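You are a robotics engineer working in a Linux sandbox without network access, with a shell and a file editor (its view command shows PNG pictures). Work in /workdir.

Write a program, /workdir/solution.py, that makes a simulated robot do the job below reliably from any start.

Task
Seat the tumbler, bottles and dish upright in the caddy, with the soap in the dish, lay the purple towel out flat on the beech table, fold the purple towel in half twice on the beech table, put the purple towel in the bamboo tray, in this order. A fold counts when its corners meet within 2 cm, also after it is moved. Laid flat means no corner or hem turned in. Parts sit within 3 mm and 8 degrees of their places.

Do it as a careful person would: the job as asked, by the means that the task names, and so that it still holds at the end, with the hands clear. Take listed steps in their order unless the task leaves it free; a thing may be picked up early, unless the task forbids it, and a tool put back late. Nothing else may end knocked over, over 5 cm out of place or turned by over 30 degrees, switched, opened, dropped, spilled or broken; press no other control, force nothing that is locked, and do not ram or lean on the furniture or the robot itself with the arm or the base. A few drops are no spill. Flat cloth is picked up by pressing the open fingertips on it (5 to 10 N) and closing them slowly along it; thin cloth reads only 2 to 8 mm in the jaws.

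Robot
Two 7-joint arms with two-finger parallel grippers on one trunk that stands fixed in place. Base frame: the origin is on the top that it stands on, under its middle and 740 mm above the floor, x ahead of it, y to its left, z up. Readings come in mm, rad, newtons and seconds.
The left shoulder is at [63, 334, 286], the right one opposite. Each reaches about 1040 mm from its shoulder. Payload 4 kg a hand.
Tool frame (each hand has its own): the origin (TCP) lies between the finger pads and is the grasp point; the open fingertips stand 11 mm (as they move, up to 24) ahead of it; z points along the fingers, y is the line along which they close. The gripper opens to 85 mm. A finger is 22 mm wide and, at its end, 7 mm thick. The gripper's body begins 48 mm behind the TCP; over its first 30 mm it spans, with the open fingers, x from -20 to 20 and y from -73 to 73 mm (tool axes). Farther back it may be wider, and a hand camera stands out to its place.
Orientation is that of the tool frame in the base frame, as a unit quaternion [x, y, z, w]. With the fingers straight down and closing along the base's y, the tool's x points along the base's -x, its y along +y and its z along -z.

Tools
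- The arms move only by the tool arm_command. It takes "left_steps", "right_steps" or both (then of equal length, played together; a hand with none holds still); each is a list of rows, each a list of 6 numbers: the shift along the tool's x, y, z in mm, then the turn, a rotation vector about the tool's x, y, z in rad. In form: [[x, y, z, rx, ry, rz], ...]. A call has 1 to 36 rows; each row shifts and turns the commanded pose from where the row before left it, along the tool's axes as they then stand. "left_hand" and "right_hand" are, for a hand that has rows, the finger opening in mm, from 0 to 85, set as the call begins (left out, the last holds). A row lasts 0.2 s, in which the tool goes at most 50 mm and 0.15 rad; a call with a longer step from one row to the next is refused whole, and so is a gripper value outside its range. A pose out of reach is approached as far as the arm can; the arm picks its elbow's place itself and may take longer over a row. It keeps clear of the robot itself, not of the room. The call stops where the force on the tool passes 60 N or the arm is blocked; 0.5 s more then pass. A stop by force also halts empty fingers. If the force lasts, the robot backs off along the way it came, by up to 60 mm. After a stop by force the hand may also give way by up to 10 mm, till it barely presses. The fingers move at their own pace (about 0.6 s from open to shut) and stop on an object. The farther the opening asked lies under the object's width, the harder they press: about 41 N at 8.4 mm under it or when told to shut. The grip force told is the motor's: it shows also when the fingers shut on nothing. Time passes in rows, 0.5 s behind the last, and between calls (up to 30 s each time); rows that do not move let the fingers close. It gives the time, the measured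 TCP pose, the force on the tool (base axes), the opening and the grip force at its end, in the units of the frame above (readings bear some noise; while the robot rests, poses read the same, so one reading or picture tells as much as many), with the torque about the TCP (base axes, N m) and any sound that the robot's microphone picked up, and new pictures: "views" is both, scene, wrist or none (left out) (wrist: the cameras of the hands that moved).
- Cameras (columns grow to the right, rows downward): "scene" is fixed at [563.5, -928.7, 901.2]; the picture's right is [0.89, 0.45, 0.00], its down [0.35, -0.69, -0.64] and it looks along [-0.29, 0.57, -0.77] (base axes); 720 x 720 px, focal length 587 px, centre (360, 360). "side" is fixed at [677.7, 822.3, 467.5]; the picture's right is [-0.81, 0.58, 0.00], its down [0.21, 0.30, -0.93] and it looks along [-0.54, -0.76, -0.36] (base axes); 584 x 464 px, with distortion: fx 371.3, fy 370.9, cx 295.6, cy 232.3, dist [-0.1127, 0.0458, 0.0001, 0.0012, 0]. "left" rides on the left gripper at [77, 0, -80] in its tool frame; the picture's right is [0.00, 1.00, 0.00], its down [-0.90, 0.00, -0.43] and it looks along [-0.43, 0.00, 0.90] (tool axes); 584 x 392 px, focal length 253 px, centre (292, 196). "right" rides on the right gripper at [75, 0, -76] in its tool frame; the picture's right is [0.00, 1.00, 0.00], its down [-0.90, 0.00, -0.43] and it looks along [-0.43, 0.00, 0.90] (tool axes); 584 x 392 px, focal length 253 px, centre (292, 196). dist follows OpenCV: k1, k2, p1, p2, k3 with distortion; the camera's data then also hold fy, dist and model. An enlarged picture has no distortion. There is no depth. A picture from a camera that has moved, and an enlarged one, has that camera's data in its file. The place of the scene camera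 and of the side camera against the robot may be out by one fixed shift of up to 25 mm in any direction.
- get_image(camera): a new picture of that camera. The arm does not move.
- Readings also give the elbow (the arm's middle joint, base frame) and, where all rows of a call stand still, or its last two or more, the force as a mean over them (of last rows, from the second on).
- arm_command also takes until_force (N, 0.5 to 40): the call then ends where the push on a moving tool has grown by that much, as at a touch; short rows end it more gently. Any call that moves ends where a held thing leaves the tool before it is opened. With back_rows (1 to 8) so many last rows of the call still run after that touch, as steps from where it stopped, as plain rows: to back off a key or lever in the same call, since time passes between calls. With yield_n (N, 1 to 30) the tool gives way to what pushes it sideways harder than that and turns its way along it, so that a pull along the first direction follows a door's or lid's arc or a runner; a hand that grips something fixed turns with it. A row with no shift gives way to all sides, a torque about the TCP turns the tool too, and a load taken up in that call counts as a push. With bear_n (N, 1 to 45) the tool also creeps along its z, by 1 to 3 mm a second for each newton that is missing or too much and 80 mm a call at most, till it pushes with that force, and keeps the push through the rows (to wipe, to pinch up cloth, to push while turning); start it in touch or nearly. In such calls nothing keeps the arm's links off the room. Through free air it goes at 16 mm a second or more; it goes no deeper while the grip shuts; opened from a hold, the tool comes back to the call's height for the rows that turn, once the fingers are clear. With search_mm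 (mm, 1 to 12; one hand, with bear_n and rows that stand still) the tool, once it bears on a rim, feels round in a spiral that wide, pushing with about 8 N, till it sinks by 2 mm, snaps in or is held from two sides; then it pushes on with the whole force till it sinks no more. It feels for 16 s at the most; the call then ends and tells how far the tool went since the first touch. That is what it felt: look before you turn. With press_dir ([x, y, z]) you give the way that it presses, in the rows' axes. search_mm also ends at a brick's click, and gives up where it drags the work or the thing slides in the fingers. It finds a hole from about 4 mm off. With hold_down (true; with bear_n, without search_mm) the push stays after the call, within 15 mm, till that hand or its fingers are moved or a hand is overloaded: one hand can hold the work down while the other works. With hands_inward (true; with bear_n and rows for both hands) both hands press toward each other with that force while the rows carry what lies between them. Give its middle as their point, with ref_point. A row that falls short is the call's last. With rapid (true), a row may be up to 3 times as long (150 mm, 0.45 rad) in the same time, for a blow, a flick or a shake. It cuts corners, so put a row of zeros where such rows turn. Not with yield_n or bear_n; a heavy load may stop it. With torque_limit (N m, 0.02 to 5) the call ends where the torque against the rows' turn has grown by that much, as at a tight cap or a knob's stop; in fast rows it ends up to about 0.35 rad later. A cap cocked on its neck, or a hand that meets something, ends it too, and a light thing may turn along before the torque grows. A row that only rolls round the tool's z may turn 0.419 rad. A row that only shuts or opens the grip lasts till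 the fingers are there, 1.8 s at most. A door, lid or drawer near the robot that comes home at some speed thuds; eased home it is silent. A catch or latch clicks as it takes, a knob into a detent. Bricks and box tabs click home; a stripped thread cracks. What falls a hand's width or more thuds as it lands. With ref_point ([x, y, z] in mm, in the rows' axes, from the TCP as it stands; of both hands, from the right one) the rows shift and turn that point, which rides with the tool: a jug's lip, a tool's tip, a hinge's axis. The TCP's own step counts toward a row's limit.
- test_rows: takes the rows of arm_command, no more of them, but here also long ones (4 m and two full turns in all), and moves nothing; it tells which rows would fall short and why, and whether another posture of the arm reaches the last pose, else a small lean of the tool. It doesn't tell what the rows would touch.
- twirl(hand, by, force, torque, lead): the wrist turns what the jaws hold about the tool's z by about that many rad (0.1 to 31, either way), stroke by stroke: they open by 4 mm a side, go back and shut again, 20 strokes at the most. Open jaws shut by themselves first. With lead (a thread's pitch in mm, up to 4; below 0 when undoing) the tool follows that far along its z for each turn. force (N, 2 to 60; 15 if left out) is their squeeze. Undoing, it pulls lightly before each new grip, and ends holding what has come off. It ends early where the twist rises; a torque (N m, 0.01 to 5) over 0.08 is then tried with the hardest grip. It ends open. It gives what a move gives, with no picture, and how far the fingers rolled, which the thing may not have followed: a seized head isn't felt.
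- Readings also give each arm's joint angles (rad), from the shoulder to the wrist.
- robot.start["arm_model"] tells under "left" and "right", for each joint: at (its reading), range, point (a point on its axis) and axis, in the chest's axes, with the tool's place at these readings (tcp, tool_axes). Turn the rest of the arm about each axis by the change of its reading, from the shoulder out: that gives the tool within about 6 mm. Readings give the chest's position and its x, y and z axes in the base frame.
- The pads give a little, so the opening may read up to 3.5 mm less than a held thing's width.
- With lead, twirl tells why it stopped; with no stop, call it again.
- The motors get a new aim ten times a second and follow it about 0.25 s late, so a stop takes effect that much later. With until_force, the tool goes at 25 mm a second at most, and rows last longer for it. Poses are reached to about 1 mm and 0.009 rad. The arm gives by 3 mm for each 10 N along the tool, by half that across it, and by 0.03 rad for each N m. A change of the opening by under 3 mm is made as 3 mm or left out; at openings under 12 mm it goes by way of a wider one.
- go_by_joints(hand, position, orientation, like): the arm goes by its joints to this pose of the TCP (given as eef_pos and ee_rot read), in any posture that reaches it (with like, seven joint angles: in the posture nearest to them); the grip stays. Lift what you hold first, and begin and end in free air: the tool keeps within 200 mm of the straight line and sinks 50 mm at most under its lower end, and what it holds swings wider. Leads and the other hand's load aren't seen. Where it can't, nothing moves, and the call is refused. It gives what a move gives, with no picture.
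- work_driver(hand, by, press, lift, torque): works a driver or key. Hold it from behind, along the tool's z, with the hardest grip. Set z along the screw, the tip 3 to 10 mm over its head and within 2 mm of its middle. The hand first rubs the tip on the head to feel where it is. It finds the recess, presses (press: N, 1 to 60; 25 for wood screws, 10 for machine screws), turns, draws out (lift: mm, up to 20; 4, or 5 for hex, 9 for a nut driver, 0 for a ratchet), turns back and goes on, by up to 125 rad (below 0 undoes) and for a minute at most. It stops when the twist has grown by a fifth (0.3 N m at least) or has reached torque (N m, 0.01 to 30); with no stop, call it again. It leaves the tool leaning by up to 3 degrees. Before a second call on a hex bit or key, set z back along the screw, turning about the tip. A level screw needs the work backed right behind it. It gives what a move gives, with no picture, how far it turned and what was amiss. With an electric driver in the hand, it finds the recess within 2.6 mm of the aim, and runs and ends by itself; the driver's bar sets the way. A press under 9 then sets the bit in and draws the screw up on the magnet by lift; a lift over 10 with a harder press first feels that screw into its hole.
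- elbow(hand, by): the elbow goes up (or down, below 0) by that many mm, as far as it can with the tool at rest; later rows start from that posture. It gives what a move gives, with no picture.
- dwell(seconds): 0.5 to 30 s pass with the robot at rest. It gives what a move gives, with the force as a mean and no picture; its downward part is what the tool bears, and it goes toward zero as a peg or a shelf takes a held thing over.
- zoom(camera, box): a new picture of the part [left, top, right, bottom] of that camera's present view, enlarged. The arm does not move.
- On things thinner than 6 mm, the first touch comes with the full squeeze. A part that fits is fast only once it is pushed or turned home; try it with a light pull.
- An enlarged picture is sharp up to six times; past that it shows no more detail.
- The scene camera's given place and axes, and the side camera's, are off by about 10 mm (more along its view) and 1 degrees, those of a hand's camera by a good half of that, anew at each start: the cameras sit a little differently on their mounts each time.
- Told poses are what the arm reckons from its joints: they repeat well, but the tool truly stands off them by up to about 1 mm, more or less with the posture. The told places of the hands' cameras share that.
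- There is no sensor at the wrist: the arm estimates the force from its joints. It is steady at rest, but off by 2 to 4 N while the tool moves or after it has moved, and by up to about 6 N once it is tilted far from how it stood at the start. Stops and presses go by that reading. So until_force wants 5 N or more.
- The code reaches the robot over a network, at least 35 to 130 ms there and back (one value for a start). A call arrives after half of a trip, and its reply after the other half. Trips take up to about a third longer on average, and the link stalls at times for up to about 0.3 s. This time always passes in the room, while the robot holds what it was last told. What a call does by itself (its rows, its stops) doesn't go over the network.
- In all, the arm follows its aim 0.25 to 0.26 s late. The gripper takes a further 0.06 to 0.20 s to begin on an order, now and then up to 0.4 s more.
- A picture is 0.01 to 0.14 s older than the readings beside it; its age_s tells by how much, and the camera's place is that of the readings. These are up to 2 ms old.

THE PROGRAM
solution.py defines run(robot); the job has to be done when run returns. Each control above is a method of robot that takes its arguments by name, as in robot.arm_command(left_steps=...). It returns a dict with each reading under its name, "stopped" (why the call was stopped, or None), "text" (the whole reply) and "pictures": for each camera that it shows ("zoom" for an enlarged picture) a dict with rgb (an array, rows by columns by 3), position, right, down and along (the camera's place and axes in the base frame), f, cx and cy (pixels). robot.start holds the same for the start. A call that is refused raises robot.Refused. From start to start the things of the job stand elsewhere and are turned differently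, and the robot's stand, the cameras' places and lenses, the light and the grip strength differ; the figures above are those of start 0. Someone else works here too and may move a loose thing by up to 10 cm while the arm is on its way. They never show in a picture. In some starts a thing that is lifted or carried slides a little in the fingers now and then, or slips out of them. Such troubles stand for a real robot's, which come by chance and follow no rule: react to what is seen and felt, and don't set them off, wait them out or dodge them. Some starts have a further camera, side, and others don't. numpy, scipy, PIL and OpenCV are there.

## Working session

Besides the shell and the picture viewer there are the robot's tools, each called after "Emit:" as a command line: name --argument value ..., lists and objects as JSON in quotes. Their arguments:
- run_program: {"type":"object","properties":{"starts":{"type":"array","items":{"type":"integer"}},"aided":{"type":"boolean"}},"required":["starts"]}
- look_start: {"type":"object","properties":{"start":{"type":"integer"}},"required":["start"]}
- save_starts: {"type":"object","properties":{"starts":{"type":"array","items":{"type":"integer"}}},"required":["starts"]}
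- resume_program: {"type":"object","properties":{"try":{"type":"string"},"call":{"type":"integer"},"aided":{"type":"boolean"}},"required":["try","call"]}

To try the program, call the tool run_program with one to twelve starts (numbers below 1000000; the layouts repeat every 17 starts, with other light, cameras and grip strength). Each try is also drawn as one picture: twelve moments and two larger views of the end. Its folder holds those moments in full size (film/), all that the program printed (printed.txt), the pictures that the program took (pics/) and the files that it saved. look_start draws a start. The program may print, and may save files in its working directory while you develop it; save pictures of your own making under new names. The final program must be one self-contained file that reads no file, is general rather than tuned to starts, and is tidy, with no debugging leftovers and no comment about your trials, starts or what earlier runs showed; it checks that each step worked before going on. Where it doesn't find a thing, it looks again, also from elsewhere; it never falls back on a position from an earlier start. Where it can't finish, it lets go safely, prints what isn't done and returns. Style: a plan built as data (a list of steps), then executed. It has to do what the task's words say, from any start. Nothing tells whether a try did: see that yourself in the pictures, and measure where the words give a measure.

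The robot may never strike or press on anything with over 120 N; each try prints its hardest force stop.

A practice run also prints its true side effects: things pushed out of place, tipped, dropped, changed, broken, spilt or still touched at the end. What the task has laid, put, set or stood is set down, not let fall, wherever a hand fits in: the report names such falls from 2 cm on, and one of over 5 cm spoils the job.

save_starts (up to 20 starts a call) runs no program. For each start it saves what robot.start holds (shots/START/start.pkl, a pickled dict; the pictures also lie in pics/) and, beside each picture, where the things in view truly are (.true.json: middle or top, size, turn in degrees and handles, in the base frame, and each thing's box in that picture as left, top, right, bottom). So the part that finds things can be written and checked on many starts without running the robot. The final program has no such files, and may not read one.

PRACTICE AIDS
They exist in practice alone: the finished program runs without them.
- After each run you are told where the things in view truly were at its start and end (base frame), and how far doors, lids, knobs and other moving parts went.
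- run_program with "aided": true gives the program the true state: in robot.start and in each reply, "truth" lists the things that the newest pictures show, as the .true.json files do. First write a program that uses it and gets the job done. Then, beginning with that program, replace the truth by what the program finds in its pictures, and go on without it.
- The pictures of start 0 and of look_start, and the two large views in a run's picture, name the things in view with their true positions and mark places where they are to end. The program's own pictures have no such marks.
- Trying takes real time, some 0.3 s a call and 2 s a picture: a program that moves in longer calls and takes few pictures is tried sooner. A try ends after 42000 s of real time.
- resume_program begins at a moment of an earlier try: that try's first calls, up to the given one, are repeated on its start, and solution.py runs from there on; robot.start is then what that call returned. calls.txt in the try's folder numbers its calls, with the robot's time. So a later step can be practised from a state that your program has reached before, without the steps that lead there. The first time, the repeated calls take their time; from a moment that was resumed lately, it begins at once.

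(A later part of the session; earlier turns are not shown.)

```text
truly, at the start (base frame, mm): bamboo caddy middle [427.0, -397.0, 22.0], turned 95.0 degrees; teal tumbler middle [210.0, -505.0, 50.0], turned 116.0 degrees; travel bottle middle [400.0, -600.0, 41.0], turned 91.0 degrees; travel bottle middle [295.0, -616.0, 15.0], turned -178.0 degrees; travel bottle middle [469.0, -631.0, 15.0], turned 2.0 degrees; china soap dish middle [538.0, -561.0, 14.0], turned 161.0 degrees; pink guest soap middle [395.0, -489.0, 20.0], turned 89.0 degrees; purple towel middle [302.0, -131.0, 22.0], its own corners [[408.0, -120.0, 3.0], [247.0, -200.0, 3.0], [180.0, -142.0, 14.0], [431.0, -62.0, 5.0]], 25% lying open; beech table top [180.0, -105.0, 0.0], turned 90.0 degrees; towel tray top [378.0, 284.0, 6.0], turned 87.0 degrees; grey parts board middle [370.0, -469.0, 3.0], turned 89.0 degrees
truly, at the end (base frame, mm): bamboo caddy middle [427.0, -397.0, 22.0], turned 95.0 degrees; teal tumbler middle [210.0, -505.0, 50.0], turned 116.0 degrees; travel bottle middle [400.0, -600.0, 41.0], turned 91.0 degrees; travel bottle middle [295.0, -616.0, 15.0], turned -178.0 degrees; travel bottle middle [469.0, -631.0, 15.0], turned 2.0 degrees; china soap dish middle [538.0, -561.0, 14.0], turned 161.0 degrees; pink guest soap middle [395.0, -489.0, 20.0], turned 89.0 degrees; purple towel middle [302.0, -131.0, 22.0], its own corners [[408.0, -120.0, 3.0], [247.0, -200.0, 3.0], [180.0, -142.0, 14.0], [431.0, -62.0, 5.0]], 25% lying open; beech table top [180.0, -105.0, 0.0], turned 90.0 degrees; towel tray top [378.0, 284.0, 6.0], turned 87.0 degrees; grey parts board middle [370.0, -469.0, 3.0], turned 89.0 degrees; bamboo tray middle [378.0, 284.0, 18.0], turned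 87.0 degrees
 t=2.4 real=8 [ 339.6 -520.2  329.5] F [-2.3, -1.6, -0.3] open 85.1 0.1 None [[408.0, -120.0, 3.0], [247.0, -200.0, 3.0], [180.0, -142.0, 14.0], [431.0, -62.0, 5.0]] 0.25
 t=2.4 real=8 [329.6  80.1 329.8] F [-0.7, 3.6, 2.3] open 85.1 0.0 None [[408.0, -120.0, 3.0], [247.0, -200.0, 3.0], [180.0, -142.0, 14.0], [431.0, -62.0, 5.0]] 0.25
[-0.421, 0.068, 0.195, 1.716, -0.014, 1.358, -2.522] [0.784, 0.141, 0.047, 1.632, -0.007, 1.368, 2.405]
 t=6.1 real=22 [ 350.3 -559.6  341.1] F [-3.1, 0.4, -1.0] open 85.1 0.1 None [[408.0, -120.0, 3.0], [247.0, -200.0, 3.0], [180.0, -142.0, 14.0], [431.0, -62.0, 5.0]] 0.25
 t=6.1 real=22 [380.1  60.3 330. ] F [-0.5, 0.8, 2.2] open 85.1 0.1 None [[408.0, -120.0, 3.0], [247.0, -200.0, 3.0], [180.0, -142.0, 14.0], [431.0, -62.0, 5.0]] 0.25
[-0.553, 0.14, 0.141, 1.599, -0.021, 1.403, -0.874] [0.902, 0.26, 0.276, 1.487, -0.072, 1.405, 0.948]
 t=9.2 real=34 [ 429.9 -500.4  268.9] F [-3.4, -0.8, 0.6] open 85.1 0.1 None [[408.0, -120.0, 3.0], [247.0, -200.0, 3.0], [180.0, -142.0, 14.0], [431.0, -62.0, 5.0]] 0.25
 t=9.2 real=34 [431.1 119.9 270.2] F [-0.1, 1.5, 0.6] open 85.1 0.1 None [[408.0, -120.0, 3.0], [247.0, -200.0, 3.0], [180.0, -142.0, 14.0], [431.0, -62.0, 5.0]] 0.25
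[-0.56, 0.283, -0.168, 1.656, 0.054, 1.208, 0.38] [0.942, 0.342, 0.593, 1.614, -0.197, 1.246, -0.314]
 t=12.0 real=44 [ 419.3 -600.1  220. ] F [-2.3, 0.9, -0.5] open 85.1 0.1 None [[408.0, -120.0, 3.0], [247.0, -200.0, 3.0], [180.0, -142.0, 14.0], [431.0, -62.0, 5.0]] 0.25
 t=12.0 real=44 [449.2  19.4 220.6] F [-2.1, 1.4, 1.2] open 85.1 0.1 None [[408.0, -120.0, 3.0], [247.0, -200.0, 3.0], [180.0, -142.0, 14.0], [431.0, -62.0, 5.0]] 0.25
[-0.674, 0.649, 0.096, 1.283, -0.164, 1.553, -0.257] [0.901, 0.754, 0.288, 1.096, -0.012, 1.607, 0.567]

start 10: the program ran to its end; ended at 12 s after 12 calls; force stops 0; side effects: none; picture: runs/004_start10/film.png
truly, at the start (base frame, mm): bamboo caddy middle [282.0, -350.0, 20.0], turned -89.0 degrees; teal tumbler middle [242.0, -472.0, 50.0], turned -117.0 degrees; travel bottle middle [540.0, -600.0, 41.0], turned -131.0 degrees; travel bottle middle [214.0, -635.0, 15.0], turned -3.0 degrees; travel bottle middle [415.0, -563.0, 47.0], turned 178.0 degrees; china soap dish middle [516.0, -462.0, 15.0], turned 0.0 degrees; pink guest soap middle [365.0, -514.0, 20.0], turned 175.0 degrees; purple towel middle [302.0, -131.0, 22.0], its own corners [[408.0, -120.0, 3.0], [247.0, -200.0, 3.0], [180.0, -143.0, 14.0], [431.0, -62.0, 5.0]], 25% lying open; beech table top [180.0, -105.0, 0.0], turned 90.0 degrees; towel tray top [385.0, 258.0, 6.0], turned 89.0 degrees; grey parts board middle [370.0, -475.0, 3.0], turned 90.0 degrees
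truly, at the end (base frame, mm): bamboo caddy middle [282.0, -350.0, 20.0], turned -89.0 degrees; teal tumbler middle [242.0, -472.0, 50.0], turned -117.0 degrees; travel bottle middle [540.0, -600.0, 41.0], turned -131.0 degrees; travel bottle middle [214.0, -635.0, 15.0], turned -3.0 degrees; travel bottle middle [415.0, -563.0, 47.0], turned 178.0 degrees; china soap dish middle [516.0, -462.0, 15.0], turned 0.0 degrees; pink guest soap middle [365.0, -514.0, 20.0], turned 175.0 degrees; purple towel middle [302.0, -131.0, 22.0], its own corners [[408.0, -120.0, 3.0], [247.0, -200.0, 3.0], [180.0, -143.0, 14.0], [431.0, -62.0, 5.0]], 25% lying open; beech table top [180.0, -105.0, 0.0], turned 90.0 degrees; towel tray top [385.0, 258.0, 6.0], turned 89.0 degrees; grey parts board middle [370.0, -475.0, 3.0], turned 90.0 degrees; bamboo tray middle [385.0, 258.0, 18.0], turned 89.0 degrees
 t=2.1 real=7 [ 340.1 -520.3  330.5] F [0.2, -1.4, -0.8] open 85.3 0.1 None [[408.0, -120.0, 3.0], [247.0, -200.0, 3.0], [180.0, -143.0, 14.0], [431.0, -62.0, 5.0]] 0.25
 t=2.1 real=7 [330.3  79.4 329.8] F [0.6, -0.1, 0.1] open 85.3 0.1 None [[408.0, -120.0, 3.0], [247.0, -200.0, 3.0], [180.0, -143.0, 14.0], [431.0, -62.0, 5.0]] 0.25
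[0.279, 0.084, 0.967, 1.731, -0.07, 1.363, -2.44] [0.653, 0.148, -0.106, 1.625, 0.016, 1.368, 2.381]
 t=5.8 real=21 [ 349.5 -559.7  340.3] F [1.5, -2.0, -0.2] open 85.3 0.1 None [[408.0, -120.0, 3.0], [247.0, -200.0, 3.0], [180.0, -143.0, 14.0], [431.0, -62.0, 5.0]] 0.25
 t=5.8 real=21 [379.7  60.7 330.1] F [0.5, 0.3, -0.2] open 85.3 0.1 None [[408.0, -120.0, 3.0], [247.0, -200.0, 3.0], [180.0, -143.0, 14.0], [431.0, -62.0, 5.0]] 0.25
[-0.009, 0.164, 0.794, 1.614, -0.115, 1.414, -0.757] [0.796, 0.262, 0.131, 1.478, -0.03, 1.41, 0.909]
 t=8.8 real=32 [ 430.1 -499.8  269.4] F [0.0, -2.4, 1.9] open 85.3 0.0 None [[408.0, -120.0, 3.0], [247.0, -200.0, 3.0], [180.0, -143.0, 14.0], [431.0, -62.0, 5.0]] 0.25
 t=8.8 real=32 [430.2 120.2 269.5] F [-0.6, -0.5, 0.5] open 85.3 0.0 None [[408.0, -120.0, 3.0], [247.0, -200.0, 3.0], [180.0, -143.0, 14.0], [431.0, -62.0, 5.0]] 0.25
[-0.056, 0.288, 0.496, 1.674, -0.143, 1.22, 0.588] [0.838, 0.325, 0.445, 1.616, -0.147, 1.234, -0.363]
 t=11.3 real=43 [ 420.8 -599.9  220. ] F [1.1, -0.2, 0.2] open 85.3 0.1 None [[408.0, -120.0, 3.0], [247.0, -200.0, 3.0], [180.0, -143.0, 14.0], [431.0, -62.0, 5.0]] 0.25
 t=11.3 real=43 [450.7  19.7 220.5] F [0.2, 1.8, 0.3] open 85.3 0.1 None [[408.0, -120.0, 3.0], [247.0, -200.0, 3.0], [180.0, -143.0, 14.0], [431.0, -62.0, 5.0]] 0.25
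[-0.37, 0.705, 0.667, 1.3, -0.44, 1.627, -0.01] [0.831, 0.757, 0.143, 1.075, 0.07, 1.625, 0.501]

start 11: the program ran to its end; ended at 11 s after 12 calls; force stops 0; side effects: none; picture: runs/004_start11/film.png
truly, at the start (base frame, mm): bamboo caddy middle [311.0, -357.0, 22.0], turned -113.0 degrees; teal tumbler middle [192.0, -599.0, 47.0], turned 109.0 degrees; travel bottle middle [449.0, -536.0, 47.0], turned 56.0 degrees; travel bottle middle [155.0, -495.0, 15.0], turned 89.0 degrees; travel bottle middle [302.0, -631.0, 15.0], turned 5.0 degrees; china soap dish middle [532.0, -539.0, 15.0], turned -138.0 degrees; pink guest soap middle [392.0, -485.0, 20.0], turned 93.0 degrees; purple towel middle [302.0, -131.0, 22.0], its own corners [[408.0, -120.0, 3.0], [247.0, -200.0, 3.0], [180.0, -142.0, 14.0], [431.0, -62.0, 5.0]], 25% lying open; towel tray top [378.0, 291.0, 6.0], turned 93.0 degrees; boot dryer key middle [-136.0, -840.0, 190.0], slid to -0.0 (shut 0.0, open 4.0); bamboo tray middle [378.0, 291.0, 18.0], turned 93.0 degrees; grey parts board middle [366.0, -467.0, 3.0], turned 93.0 degrees; black seat seal middle [320.0, 80.0, -184.0], turned 90.0 degrees; chrome shroud middle [245.0, 95.0, -170.0], turned 90.0 degrees; chrome mixer body middle [259.0, -105.0, -161.0], turned 90.0 degrees; red ceramic valve middle [320.0, 145.0, -166.0], turned 90.0 degrees
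truly, at the end (base frame, mm): bamboo caddy middle [311.0, -357.0, 22.0], turned -113.0 degrees; teal tumbler middle [192.0, -599.0, 47.0], turned 109.0 degrees; travel bottle middle [449.0, -536.0, 47.0], turned 56.0 degrees; travel bottle middle [155.0, -495.0, 15.0], turned 89.0 degrees; travel bottle middle [302.0, -631.0, 15.0], turned 5.0 degrees; china soap dish middle [532.0, -539.0, 15.0], turned -138.0 degrees; pink guest soap middle [392.0, -485.0, 20.0], turned 93.0 degrees; purple towel middle [302.0, -131.0, 22.0], its own corners [[408.0, -120.0, 3.0], [247.0, -200.0, 3.0], [180.0, -142.0, 14.0], [431.0, -62.0, 5.0]], 25% lying open; beech table top [180.0, -105.0, 0.0], turned 90.0 degrees; towel tray top [378.0, 291.0, 6.0], turned 93.0 degrees; grey parts board middle [366.0, -467.0, 3.0], turned 93.0 degrees; bamboo tray middle [378.0, 291.0, 18.0], turned 93.0 degrees; black seat seal middle [320.0, 80.0, -184.0], turned 90.0 degrees; red ceramic valve middle [320.0, 145.0, -166.0], turned 90.0 degrees; chrome shroud middle [245.0, 95.0, -170.0], turned 90.0 degrees
truly, parts that move: boot dryer key slides from 0 (shut) to 4 (open) mm: -0 at the start, -0 to -0 on the way, -0 at the end
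 t=2.0 real=6 [ 339.8 -519.5  330.5] F [-0.6, 0.0, 1.0] open 85.2 0.0 None [[408.0, -120.0, 3.0], [247.0, -200.0, 3.0], [180.0, -142.0, 14.0], [431.0, -62.0, 5.0]] 0.25
 t=2.0 real=6 [329.8  79.4 330.4] F [-0.2, 0.0, -1.7] open 85.2 0.1 None [[408.0, -120.0, 3.0], [247.0, -200.0, 3.0], [180.0, -142.0, 14.0], [431.0, -62.0, 5.0]] 0.25
[-0.363, 0.065, 0.251, 1.717, -0.012, 1.358, -2.525] [0.679, 0.145, -0.079, 1.625, 0.012, 1.37, 2.379]
 t=5.0 real=19 [ 350.4 -560.8  339.4] F [0.2, 2.3, -0.4] open 85.2 0.0 None [[408.0, -120.0, 3.0], [247.0, -200.0, 3.0], [180.0, -142.0, 14.0], [431.0, -62.0, 5.0]] 0.25
 t=5.0 real=19 [380.6  60.1 329.8] F [-1.3, -0.6, 1.3] open 85.2 0.0 None [[408.0, -120.0, 3.0], [247.0, -200.0, 3.0], [180.0, -142.0, 14.0], [431.0, -62.0, 5.0]] 0.25
[-0.513, 0.147, 0.197, 1.595, -0.035, 1.408, -0.853] [0.808, 0.264, 0.15, 1.477, -0.038, 1.408, 0.913]
 t=8.2 real=31 [ 430.5 -499.4  270.5] F [-0.4, -0.6, -0.2] open 85.2 0.0 None [[408.0, -120.0, 3.0], [247.0, -200.0, 3.0], [180.0, -142.0, 14.0], [431.0, -62.0, 5.0]] 0.25
 t=8.2 real=31 [430.1 120.2 270.6] F [-0.9, 0.3, -0.4] open 85.2 0.1 None [[408.0, -120.0, 3.0], [247.0, -200.0, 3.0], [180.0, -142.0, 14.0], [431.0, -62.0, 5.0]] 0.25
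[-0.524, 0.281, -0.117, 1.653, 0.033, 1.215, 0.396] [0.848, 0.323, 0.461, 1.618, -0.152, 1.236, -0.356]
 t=10.8 real=41 [ 420.1 -601.1  220.3] F [-0.4, 0.3, 0.1] open 85.2 0.1 None [[408.0, -120.0, 3.0], [247.0, -200.0, 3.0], [180.0, -142.0, 14.0], [431.0, -62.0, 5.0]] 0.25
 t=10.8 real=41 [449.6  19.2 219.2] F [-0.4, 2.2, -1.0] open 85.2 0.0 None [[408.0, -120.0, 3.0], [247.0, -200.0, 3.0], [180.0, -142.0, 14.0], [431.0, -62.0, 5.0]] 0.25
[-0.648, 0.644, 0.141, 1.288, -0.182, 1.548, -0.241] [0.853, 0.754, 0.185, 1.087, 0.049, 1.613, 0.524]
```

```bash
cd /workdir; ls -ld --time-style=full-iso runs/*
```

```text
drwxr-xr-x 4 agent agent 4096 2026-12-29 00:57:42.965904888 +0000 runs/002_start0
drwxr-xr-x 4 agent agent 4096 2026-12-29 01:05:15.281884575 +0000 runs/003_start0
drwxr-xr-x 4 agent agent 4096 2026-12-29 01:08:53.781874762 +0000 runs/004_start0
drwxr-xr-x 4 agent agent 4096 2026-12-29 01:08:51.149874880 +0000 runs/004_start1
drwxr-xr-x 4 agent agent 4096 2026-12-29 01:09:45.953872419 +0000 runs/004_start10
drwxr-xr-x 4 agent agent 4096 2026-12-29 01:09:43.533872528 +0000 runs/004_start11
drwxr-xr-x 4 agent agent 4096 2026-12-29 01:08:53.465874776 +0000 runs/004_start2
drwxr-xr-x 4 agent agent 4096 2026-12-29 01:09:41.517872618 +0000 runs/004_start3
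drwxr-xr-x 4 agent agent 4096 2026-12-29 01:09:48.825872290 +0000 runs/004_start4
drwxr-xr-x 4 agent agent 4096 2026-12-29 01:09:46.345872401 +0000 runs/004_start5
drwxr-xr-x 4 agent agent 4096 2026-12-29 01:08:45.257875145 +0000 runs/004_start6
drwxr-xr-x 4 agent agent 4096 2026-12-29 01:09:46.365872400 +0000 runs/004_start7
drwxr-xr-x 4 agent agent 4096 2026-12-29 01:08:50.877874892 +0000 runs/004_start8
drwxr-xr-x 4 agent agent 4096 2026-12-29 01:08:50.289874919 +0000 runs/004_start9
```

```bash
cd /workdir
cat > dev/base1.py <<'EOF'
import numpy as np, cv2, pickle, time
from scipy.spatial.transform import Rotation as Rot
np.set_printoptions(precision=1, suppress=True, linewidth=200)
DOWN = np.diag([-1., 1., -1.])
BASE = {'left': np.array([60., 330.]), 'right': np.array([60., -330.])}
T0=time.time()
LOG=open('log.txt','w')
def log(*a): print(*a,file=LOG,flush=True)
def ext(w): return 24-(56.9-np.sqrt(3266-(w/2-5.5)**2))
def wrap(a): return (a+180)%360-180
def unit(a): return np.array([np.cos(np.radians(a)),np.sin(np.radians(a))])
def ang(v): return np.degrees(np.arctan2(v[1],v[0]))
def orient(yaw, lean=(0,0)):
    return Rot.from_rotvec([lean[1],-lean[0],0],degrees=True).as_matrix() @ Rot.from_euler('z', yaw, degrees=True).as_matrix() @ DOWN
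def split(R):
    z=R[:,2]; t=np.degrees(np.arccos(np.clip(-z[2],-1,1))); lean=t*z[:2]/max(1e-9,np.hypot(*z[:2]))
    x=(Rot.from_rotvec([lean[1],-lean[0],0],degrees=True).as_matrix().T@R)[:,0]
    return ang(-x), lean
def heading(h,p): return ang(np.array(p[:2])-BASE[h])
def twist(h,p,yaw): return wrap(yaw-heading(h,p)-180)
class Rig:
    def __init__(s, robot):
        s.robot = robot; s.last = dict(robot.start); s.n=0
    def pos(s, h): return np.array(s.last[h + '_eef_pos'], float)
    def rot(s, h): return Rot.from_quat(s.last[h + '_ee_rot']).as_matrix()
    def yaw(s,h): return split(s.rot(h))[0]
    def call(s, name, **k):
        r = getattr(s.robot, name)(**k)
        s.last.update(r)
        return r
    def rows(s, p, R, poses):
        out = []
        for q, S in poses:
            out.append([*map(float, R.T @ (q - p)), *map(float, Rot.from_matrix(R.T @ S).as_rotvec())])
            p, R = q, S
        return out
    def move(s, step=45., turn=8., **k):
        goals = {h: k.pop(h) for h in ('left', 'right') if h in k}
        goals = {h: (g if isinstance(g, list) else [g]) for h, g in goals.items()}
        paths = {h: [] for h in goals}
        at={}
        for h in goals:
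            y,l=split(s.rot(h)); p=s.pos(h)
            j7=np.degrees(s.last[h+'_joint angles'][6])*(1 if h=='right' else -1)
            y=heading(h,p)+180+j7+wrap(twist(h,p,y)-j7)
            at[h]=np.r_[p,y,l]
        for i in range(len(next(iter(goals.values())))):
            n = 1; seg = {}
            for h in goals:
                g = list(goals[h][i])+[None,None]
                q=np.array(g[0],float)
                y=at[h][3] if g[1] is None else heading(h,q)+180+twist(h,q,g[1])
                l=at[h][4:] if g[2] is None else g[2]
                b=np.r_[q,y,l]; d=b-at[h]
                n = max(n, int(np.ceil(np.linalg.norm(d[:3]) / step)), int(np.ceil(np.linalg.norm(d[3:])*1.03 / turn)))
                seg[h] = (at[h], d); at[h] = b
            for h in goals:
                a,d = seg[h]
                for j in range(1,n+1):
                    c=a+d*j/n; paths[h].append((c[:3],orient(c[3],c[4:])))
        N = len(next(iter(paths.values())))
        for i in range(0, N, 36):
            r = s.call('arm_command', **{h + '_steps': s.rows(s.pos(h),s.rot(h),paths[h][i:i + 36]) if i==0 else s.rows(*paths[h][i-1],paths[h][i:i+36]) for h in goals}, **k)
            if r['stopped']:
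                log('STOP', r['stopped'][:150]); break
        for h in goals:
            if np.linalg.norm(s.pos(h)-at[h][:3])>6 and not r['stopped']: log('SHORT',h,s.pos(h),at[h],r['text'][-300:])
        return r
    def grip(s, n=1, **k):
        a={}
        for h in ('left','right'):
            if h in k: a[h+'_hand']=k.pop(h); a[h+'_steps']=[[0]*6]*n
        return s.call('arm_command', **a, **k)
    def pic(s, cam, name=None, box=None):
        r = s.call('zoom', camera=cam, box=box) if box else s.call('get_image', camera=cam)
        p = r['pictures']['zoom' if box else cam]
        if name:
            pickle.dump(dict(p, truth=r.get('truth'), last={k:v for k,v in s.last.items() if k!='pictures'}), open(name + '.pkl', 'wb'))
            cv2.imwrite(name+'.png',p['rgb'][:,:,::-1])
        return p
    def towel(s):
        for t in s.last.get('truth', []):
            if 'towel' in t['name'] and 'own_corners' in t: return t
    def corners(s): return np.array(s.towel()['own_corners'])
    def say(s, tag, *hs):
        l=s.last
        t=s.towel() or {}
        log(f"{tag} t={l['time']:.1f} real={time.time()-T0:.0f}", *[f"{h[0]} {s.pos(h)} F{l[h+'_contact_force']} w{l[h+'_opening']}" for h in hs], np.array(t.get('own_corners',[])).astype(int).tolist(), t.get('lies_open'))
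def which(robot):
    return int(abs(robot.start['pictures']['scene']['position'][0])*10)
EOF
cat dev/base1.py > solution.py; cat >> solution.py <<'EOF'
def best_yaw(h,p,a):
    return min((a,a+180),key=lambda y:abs(twist(h,p,y)))
def pinch(g,h,xy,a,w=40,top=12):
    y=best_yaw(h,xy,a)
    g.move(**{h:[((*xy,110),y,(0,0)),((*xy,ext(w)+top),y,(0,0))],h+'_hand':w})
    g.move(**{h:((*xy,ext(w)-6),)},step=4,until_force=6); g.say('touch',h)
    g.grip(**{h:0},n=2,bear_n=7); g.say('shut',h)
def run(robot):
    g = Rig(robot)
    dy=g.towel()['centre'][1]+131
    first={5635:(195,-140),11558:(400,-100),8997:(300,-60),10946:(300,-130),9846:(370,-190),10753:(250,-190)}[which(robot)]
    g.move(right=((400,-420+dy,300),150,(0,0)),left=((first[0],first[1]+dy,150),90,(0,0)))
    pinch(g,'left',(first[0],first[1]+dy),90,w=60,top=30)
    out=lambda h,p,t:t*unit(heading(h,p))
    P=(340,-170+dy,640)
    g.move(left=[((*g.pos('left')[:2],200),),(P,None,out('left',P,60))]); g.pic('scene','a_hang'); g.say('hang','left')
    c=g.corners(); i=c[:,2].argmin(); z=640-c[i,2]
    Q=(340,120+dy,z-200)
    g.move(left=[((340,-170+dy,z+10),),(Q,None,out('left',Q,40))],step=35)
    g.move(right=((340,-130+dy,220),270,(0,0)))
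    g.pic('right','b_tip'); g.say('tip','left')
    c=g.corners()[i]; d=g.pos('left')[:2]-c[:2]; d/=np.linalg.norm(d)
    pinch(g,'right',c[:2]+28*d,ang(d)); g.pic('right','c_pinch')
    P=(340,-120+dy,350)
    g.move(right=[((*g.pos('right')[:2],100),),(P,None,out('right',P,25))])
    g.grip(left=60)
    P=(340,20+dy,660)
    g.move(right=(P,None,out('right',P,60)),left=((400,280+dy,300),90,(0,0))); g.pic('scene','d_hang'); g.say('hang','right')
    c=g.corners(); A=i; i=c[:,2].argmin(); z=660-c[i,2]
    Q=(340,-260+dy,z-200)
    g.move(right=[((340,20+dy,z+10),),(Q,None,out('right',Q,40))],step=35)
    g.move(left=((340,-20+dy,220),90,(0,0)))
    g.pic('left','e_tip'); g.say('tip','right')
    c=g.corners()[i]; d=g.pos('right')[:2]-c[:2]; d/=np.linalg.norm(d)
    pinch(g,'left',c[:2]+28*d,ang(d)); g.pic('left','f_pinch')
    s=(z-60)/2
    g.move(left=[((*g.pos('left')[:2],120),),((330,-70+dy+s,400),None,(0,0))],right=[(g.pos('right'),),((330,-70+dy-s,400),None,(0,0))])
    g.pic('scene','g_diag'); g.say('diag','left','right')
    for k in range(3):
        s+=8
        g.move(left=((330,-70+dy+s,400),),right=((330,-70+dy-s,400),)); g.say('stretch','left','right')
        if g.last['right_contact_force'][1]-g.last['left_contact_force'][1]>10: break
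    g.pic('scene','h_diag'); g.say('diag','left','right')
    z=400-g.corners()[:,2].min()
    g.move(left=[((300,-70+dy+s,z+10),),((500,-70+dy+s,140),)],right=[((300,-70+dy-s,z+10),),((500,-70+dy-s,140),)],step=35)
    g.pic('scene','i_ears'); g.say('ears','left','right')
    g.move(left=((500,-70+dy+s,140),),right=((500,-230+dy,60),))
    g.grip(right=60)
    g.move(right=[((500,-250+dy,150),),((330,-150+dy,300),270,(0,0))]); g.pic('right','j_ears'); g.pic('scene','k_ears'); g.say('ears','left','right')
EOF
```

```text
(no output)
```

Emit:
run_program --starts '[0,1,2,3,5,6]' --aided true

```text
start 0: the program ran to its end; ended at 66 s after 37 calls; force stops 0; side effects: none; picture: runs/005_start0/film.png
truly, at the start (base frame, mm): bamboo caddy middle [273.0, -367.0, 22.0], turned -72.0 degrees; teal tumbler middle [206.0, -563.0, 50.0], turned -65.0 degrees; travel bottle middle [280.0, -485.0, 47.0], turned 92.0 degrees; travel bottle middle [292.0, -544.0, 47.0], turned 147.0 degrees; travel bottle middle [409.0, -617.0, 15.0], turned -173.0 degrees; china soap dish middle [474.0, -509.0, 15.0], turned 9.0 degrees; pink guest soap middle [357.0, -483.0, 20.0], turned 92.0 degrees; purple towel middle [302.0, -131.0, 22.0], its own corners [[408.0, -120.0, 3.0], [247.0, -200.0, 3.0], [180.0, -143.0, 14.0], [431.0, -62.0, 5.0]], 25% lying open; beech table top [180.0, -105.0, 0.0], turned 90.0 degrees; towel tray top [390.0, 270.0, 6.0], turned 80.0 degrees
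truly, at the end (base frame, mm): bamboo caddy middle [273.0, -367.0, 22.0], turned -72.0 degrees; teal tumbler middle [206.0, -563.0, 50.0], turned -65.0 degrees; travel bottle middle [280.0, -485.0, 47.0], turned 92.0 degrees; travel bottle middle [292.0, -544.0, 47.0], turned 147.0 degrees; travel bottle middle [409.0, -617.0, 15.0], turned -173.0 degrees; china soap dish middle [474.0, -509.0, 15.0], turned 9.0 degrees; pink guest soap middle [357.0, -483.0, 20.0], turned 92.0 degrees; purple towel middle [390.0, -223.0, 21.0], its own corners [[472.0, -303.0, 34.0], [202.0, -216.0, 3.0], [444.0, -54.0, 3.0], [413.0, -299.0, 38.0]], 29% lying open; beech table top [180.0, -105.0, 0.0], turned 90.0 degrees; towel tray top [390.0, 270.0, 6.0], turned 80.0 degrees; bamboo tray middle [390.0, 270.0, 18.0], turned 80.0 degrees; grey parts board middle [331.0, -464.0, 3.0], turned 92.0 degrees

start 1: the program ran to its end; ended at 64 s after 37 calls; force stops 0; side effects: none; picture: runs/005_start1/film.png
truly, at the start (base frame, mm): bamboo caddy middle [273.0, -390.0, 22.0], turned -100.0 degrees; teal tumbler middle [225.0, -599.0, 47.0], turned 7.0 degrees; travel bottle middle [302.0, -490.0, 47.0], turned 90.0 degrees; travel bottle middle [388.0, -548.0, 47.0], turned 101.0 degrees; travel bottle middle [498.0, -631.0, 15.0], turned -6.0 degrees; china soap dish middle [471.0, -516.0, 15.0], turned 90.0 degrees; pink guest soap middle [379.0, -491.0, 20.0], turned 90.0 degrees; purple towel middle [302.0, -131.0, 22.0], its own corners [[408.0, -120.0, 3.0], [247.0, -200.0, 3.0], [180.0, -142.0, 14.0], [431.0, -62.0, 5.0]], 25% lying open; beech table top [180.0, -105.0, 0.0], turned 90.0 degrees; towel tray top [395.0, 253.0, 6.0],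 turned 91.0 degrees; grey parts board middle [354.0, -470.0, 3.0], turned 90.0 degrees
truly, at the end (base frame, mm): bamboo caddy middle [273.0, -390.0, 22.0], turned -100.0 degrees; teal tumbler middle [225.0, -599.0, 47.0], turned 7.0 degrees; travel bottle middle [302.0, -490.0, 47.0], turned 90.0 degrees; travel bottle middle [388.0, -548.0, 47.0], turned 101.0 degrees; travel bottle middle [498.0, -631.0, 15.0], turned -6.0 degrees; china soap dish middle [471.0, -516.0, 15.0], turned 90.0 degrees; pink guest soap middle [379.0, -491.0, 20.0], turned 90.0 degrees; purple towel middle [351.0, 39.0, 19.0], its own corners [[349.0, 12.0, 14.0], [374.0, -175.0, 3.0], [370.0, -49.0, 3.0], [409.0, 148.0, 6.0]], 35% lying open; beech table top [180.0, -105.0, 0.0], turned 90.0 degrees; towel tray top [395.0, 253.0, 6.0], turned 91.0 degrees; bamboo tray middle [395.0, 253.0, 18.0], turned 91.0 degrees; blue tap head middle [320.0, 215.0, -176.0], turned 90.0 degrees; red ceramic valve middle [320.0, 145.0, -166.0], turned 90.0 degrees; black seat seal middle [320.0, 80.0, -184.0], turned 90.0 degrees; grey parts board middle [354.0, -470.0, 3.0], turned 90.0 degrees

start 2: the program ran to its end; ended at 67 s after 37 calls; force stops 0; side effects: purple towel is still touched; picture: runs/005_start2/film.png
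truly, at the start (base frame, mm): bamboo caddy middle [384.0, -378.0, 22.0], turned 85.0 degrees; teal tumbler middle [220.0, -476.0, 50.0], turned 62.0 degrees; travel bottle middle [325.0, -457.0, 47.0], turned 85.0 degrees; travel bottle middle [421.0, -540.0, 47.0], turned -1.0 degrees; travel bottle middle [367.0, -536.0, 47.0], turned -9.0 degrees; china soap dish middle [525.0, -496.0, 15.0], turned 113.0 degrees; pink guest soap middle [402.0, -464.0, 20.0], turned 85.0 degrees; purple towel middle [302.0, -131.0, 22.0], its own corners [[408.0, -120.0, 3.0], [247.0, -200.0, 3.0], [180.0, -143.0, 14.0], [431.0, -62.0, 5.0]], 25% lying open; beech table top [180.0, -105.0, 0.0], turned 90.0 degrees; towel tray top [380.0, 256.0, 6.0], turned 88.0 degrees; grey parts board middle [378.0, -442.0, 3.0], turned 85.0 degrees; bamboo tray middle [380.0, 256.0, 18.0], turned 88.0 degrees
truly, at the end (base frame, mm): bamboo caddy middle [384.0, -378.0, 22.0], turned 85.0 degrees; teal tumbler middle [220.0, -476.0, 50.0], turned 62.0 degrees; travel bottle middle [325.0, -457.0, 47.0], turned 85.0 degrees; travel bottle middle [421.0, -540.0, 47.0], turned -1.0 degrees; travel bottle middle [367.0, -536.0, 47.0], turned -9.0 degrees; china soap dish middle [525.0, -496.0, 15.0], turned 113.0 degrees; pink guest soap middle [402.0, -464.0, 20.0], turned 85.0 degrees; purple towel middle [481.0, -46.0, 22.0], its own corners [[487.0, -319.0, 3.0], [307.0, 68.0, 3.0], [502.0, 229.0, 91.0], [389.0, -180.0, 10.0]], 49% lying open; beech table top [180.0, -105.0, 0.0], turned 90.0 degrees; towel tray top [380.0, 256.0, 6.0], turned 88.0 degrees; bamboo tray middle [380.0, 256.0, 18.0], turned 88.0 degrees; blue tap head middle [320.0, 215.0, -176.0], turned 90.0 degrees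; grey parts board middle [378.0, -442.0, 3.0], turned 85.0 degrees

start 3: the program ran to its end; ended at 63 s after 37 calls; force stops 0; side effects: purple towel is still touched; picture: runs/005_start3/film.png
truly, at the start (base frame, mm): bamboo caddy middle [319.0, -377.0, 22.0], turned 66.0 degrees; teal tumbler middle [243.0, -520.0, 50.0], turned 90.0 degrees; travel bottle middle [244.0, -629.0, 15.0], turned 175.0 degrees; travel bottle middle [322.0, -598.0, 41.0], turned 22.0 degrees; travel bottle middle [313.0, -526.0, 47.0], turned -18.0 degrees; china soap dish middle [413.0, -574.0, 15.0], turned 148.0 degrees; pink guest soap middle [529.0, -596.0, 16.0], turned -77.0 degrees; purple towel middle [302.0, -131.0, 22.0], its own corners [[408.0, -120.0, 3.0], [247.0, -200.0, 3.0], [180.0, -143.0, 14.0], [431.0, -62.0, 5.0]], 25% lying open; beech table top [180.0, -105.0, 0.0], turned 90.0 degrees; towel tray top [399.0, 254.0, 6.0], turned 91.0 degrees; boot dryer key middle [-136.0, -840.0, 190.0], slid to -0.0 (shut 0.0, open 4.0); grey parts board middle [368.0, -474.0, 3.0], turned 90.0 degrees; bamboo tray middle [399.0, 254.0, 18.0], turned 91.0 degrees
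truly, at the end (base frame, mm): bamboo caddy middle [319.0, -377.0, 22.0], turned 66.0 degrees; teal tumbler middle [243.0, -520.0, 50.0], turned 90.0 degrees; travel bottle middle [244.0, -629.0, 15.0], turned 175.0 degrees; travel bottle middle [322.0, -598.0, 41.0], turned 22.0 degrees; travel bottle middle [313.0, -526.0, 47.0], turned -18.0 degrees; china soap dish middle [413.0, -574.0, 15.0], turned 148.0 degrees; pink guest soap middle [529.0, -596.0, 16.0], turned -77.0 degrees; purple towel middle [412.0, 280.0, 45.0], its own corners [[528.0, 196.0, 66.0], [293.0, 248.0, 19.0], [279.0, 211.0, 9.0], [497.0, 234.0, 17.0]], 21% lying open; beech table top [180.0, -105.0, 0.0], turned 90.0 degrees; towel tray top [399.0, 254.0, 6.0], turned 91.0 degrees; bamboo tray middle [399.0, 254.0, 18.0], turned 91.0 degrees; grey parts board middle [368.0, -474.0, 3.0], turned 90.0 degrees
truly, parts that move: boot dryer key slides from 0 (shut) to 4 (open) mm: -0 at the start, -0 to -0 on the way, -0 at the end

start 5: the program ran to its end; ended at 59 s after 37 calls; force stops 0; side effects: purple towel is still touched; picture: runs/005_start5/film.png
truly, at the start (base frame, mm): bamboo caddy middle [277.0, -403.0, 22.0], turned 101.0 degrees; teal tumbler middle [189.0, -601.0, 48.0], turned -87.0 degrees; travel bottle middle [277.0, -512.0, 47.0], turned 110.0 degrees; travel bottle middle [311.0, -570.0, 47.0], turned 101.0 degrees; travel bottle middle [498.0, -469.0, 47.0], turned -6.0 degrees; china soap dish middle [471.0, -573.0, 14.0], turned -66.0 degrees; pink guest soap middle [374.0, -494.0, 20.0], turned 101.0 degrees; purple towel middle [302.0, -131.0, 22.0], its own corners [[408.0, -120.0, 3.0], [247.0, -200.0, 3.0], [180.0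, -143.0, 14.0], [431.0, -62.0, 5.0]], 25% lying open; beech table top [180.0, -105.0, 0.0], turned 90.0 degrees; towel tray top [402.0, 273.0, 6.0], turned 94.0 degrees; grey parts board middle [345.0, -480.0, 3.0], turned 101.0 degrees; bamboo tray middle [402.0, 273.0, 18.0], turned 94.0 degrees
truly, at the end (base frame, mm): bamboo caddy middle [277.0, -403.0, 22.0], turned 101.0 degrees; teal tumbler middle [189.0, -601.0, 48.0], turned -87.0 degrees; travel bottle middle [277.0, -512.0, 47.0], turned 110.0 degrees; travel bottle middle [311.0, -570.0, 47.0], turned 101.0 degrees; travel bottle middle [498.0, -469.0, 47.0], turned -6.0 degrees; china soap dish middle [471.0, -573.0, 14.0], turned -66.0 degrees; pink guest soap middle [374.0, -494.0, 20.0], turned 101.0 degrees; purple towel middle [482.0, -32.0, 26.0], its own corners [[515.0, 235.0, 91.0], [352.0, -192.0, 10.0], [468.0, -271.0, 30.0], [385.0, 108.0, 3.0]], 39% lying open; beech table top [180.0, -105.0, 0.0], turned 90.0 degrees; towel tray top [402.0, 273.0, 6.0], turned 94.0 degrees; bamboo tray middle [402.0, 273.0, 18.0], turned 94.0 degrees; grey parts board middle [345.0, -480.0, 3.0], turned 101.0 degrees

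start 6: the program ran to its end; ended at 66 s after 37 calls; force stops 1, the hardest at 60 N; side effects: none; picture: runs/005_start6/film.png
truly, at the start (base frame, mm): bamboo caddy middle [411.0, -389.0, 22.0], turned 91.0 degrees; teal tumbler middle [184.0, -579.0, 48.0], turned -52.0 degrees; travel bottle middle [248.0, -508.0, 47.0], turned -4.0 degrees; travel bottle middle [331.0, -638.0, 15.0], turned 4.0 degrees; travel bottle middle [545.0, -574.0, 41.0], turned 168.0 degrees; china soap dish middle [436.0, -581.0, 15.0], turned 175.0 degrees; pink guest soap middle [534.0, -511.0, 18.0], turned -95.0 degrees; purple towel middle [302.0, -131.0, 22.0], its own corners [[408.0, -120.0, 3.0], [247.0, -200.0, 3.0], [180.0, -143.0, 14.0], [431.0, -62.0, 5.0]], 25% lying open; beech table top [180.0, -105.0, 0.0], turned 90.0 degrees; towel tray top [388.0, 266.0, 6.0], turned 96.0 degrees; grey parts board middle [361.0, -482.0, 3.0], turned 89.0 degrees
truly, at the end (base frame, mm): bamboo caddy middle [411.0, -389.0, 22.0], turned 91.0 degrees; teal tumbler middle [184.0, -579.0, 48.0], turned -52.0 degrees; travel bottle middle [248.0, -508.0, 47.0], turned -4.0 degrees; travel bottle middle [331.0, -638.0, 15.0], turned 4.0 degrees; travel bottle middle [545.0, -574.0, 41.0], turned 168.0 degrees; china soap dish middle [436.0, -581.0, 15.0], turned 175.0 degrees; pink guest soap middle [534.0, -511.0, 18.0], turned -95.0 degrees; purple towel middle [350.0, 39.0, 24.0], its own corners [[373.0, -82.0, 3.0], [395.0, -45.0, 26.0], [261.0, 44.0, 3.0], [347.0, -86.0, 5.0]], 25% lying open; beech table top [180.0, -105.0, 0.0], turned 90.0 degrees; towel tray top [388.0, 266.0, 6.0], turned 96.0 degrees; bamboo tray middle [388.0, 266.0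, 18.0], turned 96.0 degrees; grey parts board middle [361.0, -482.0, 3.0], turned 89.0 degrees
```

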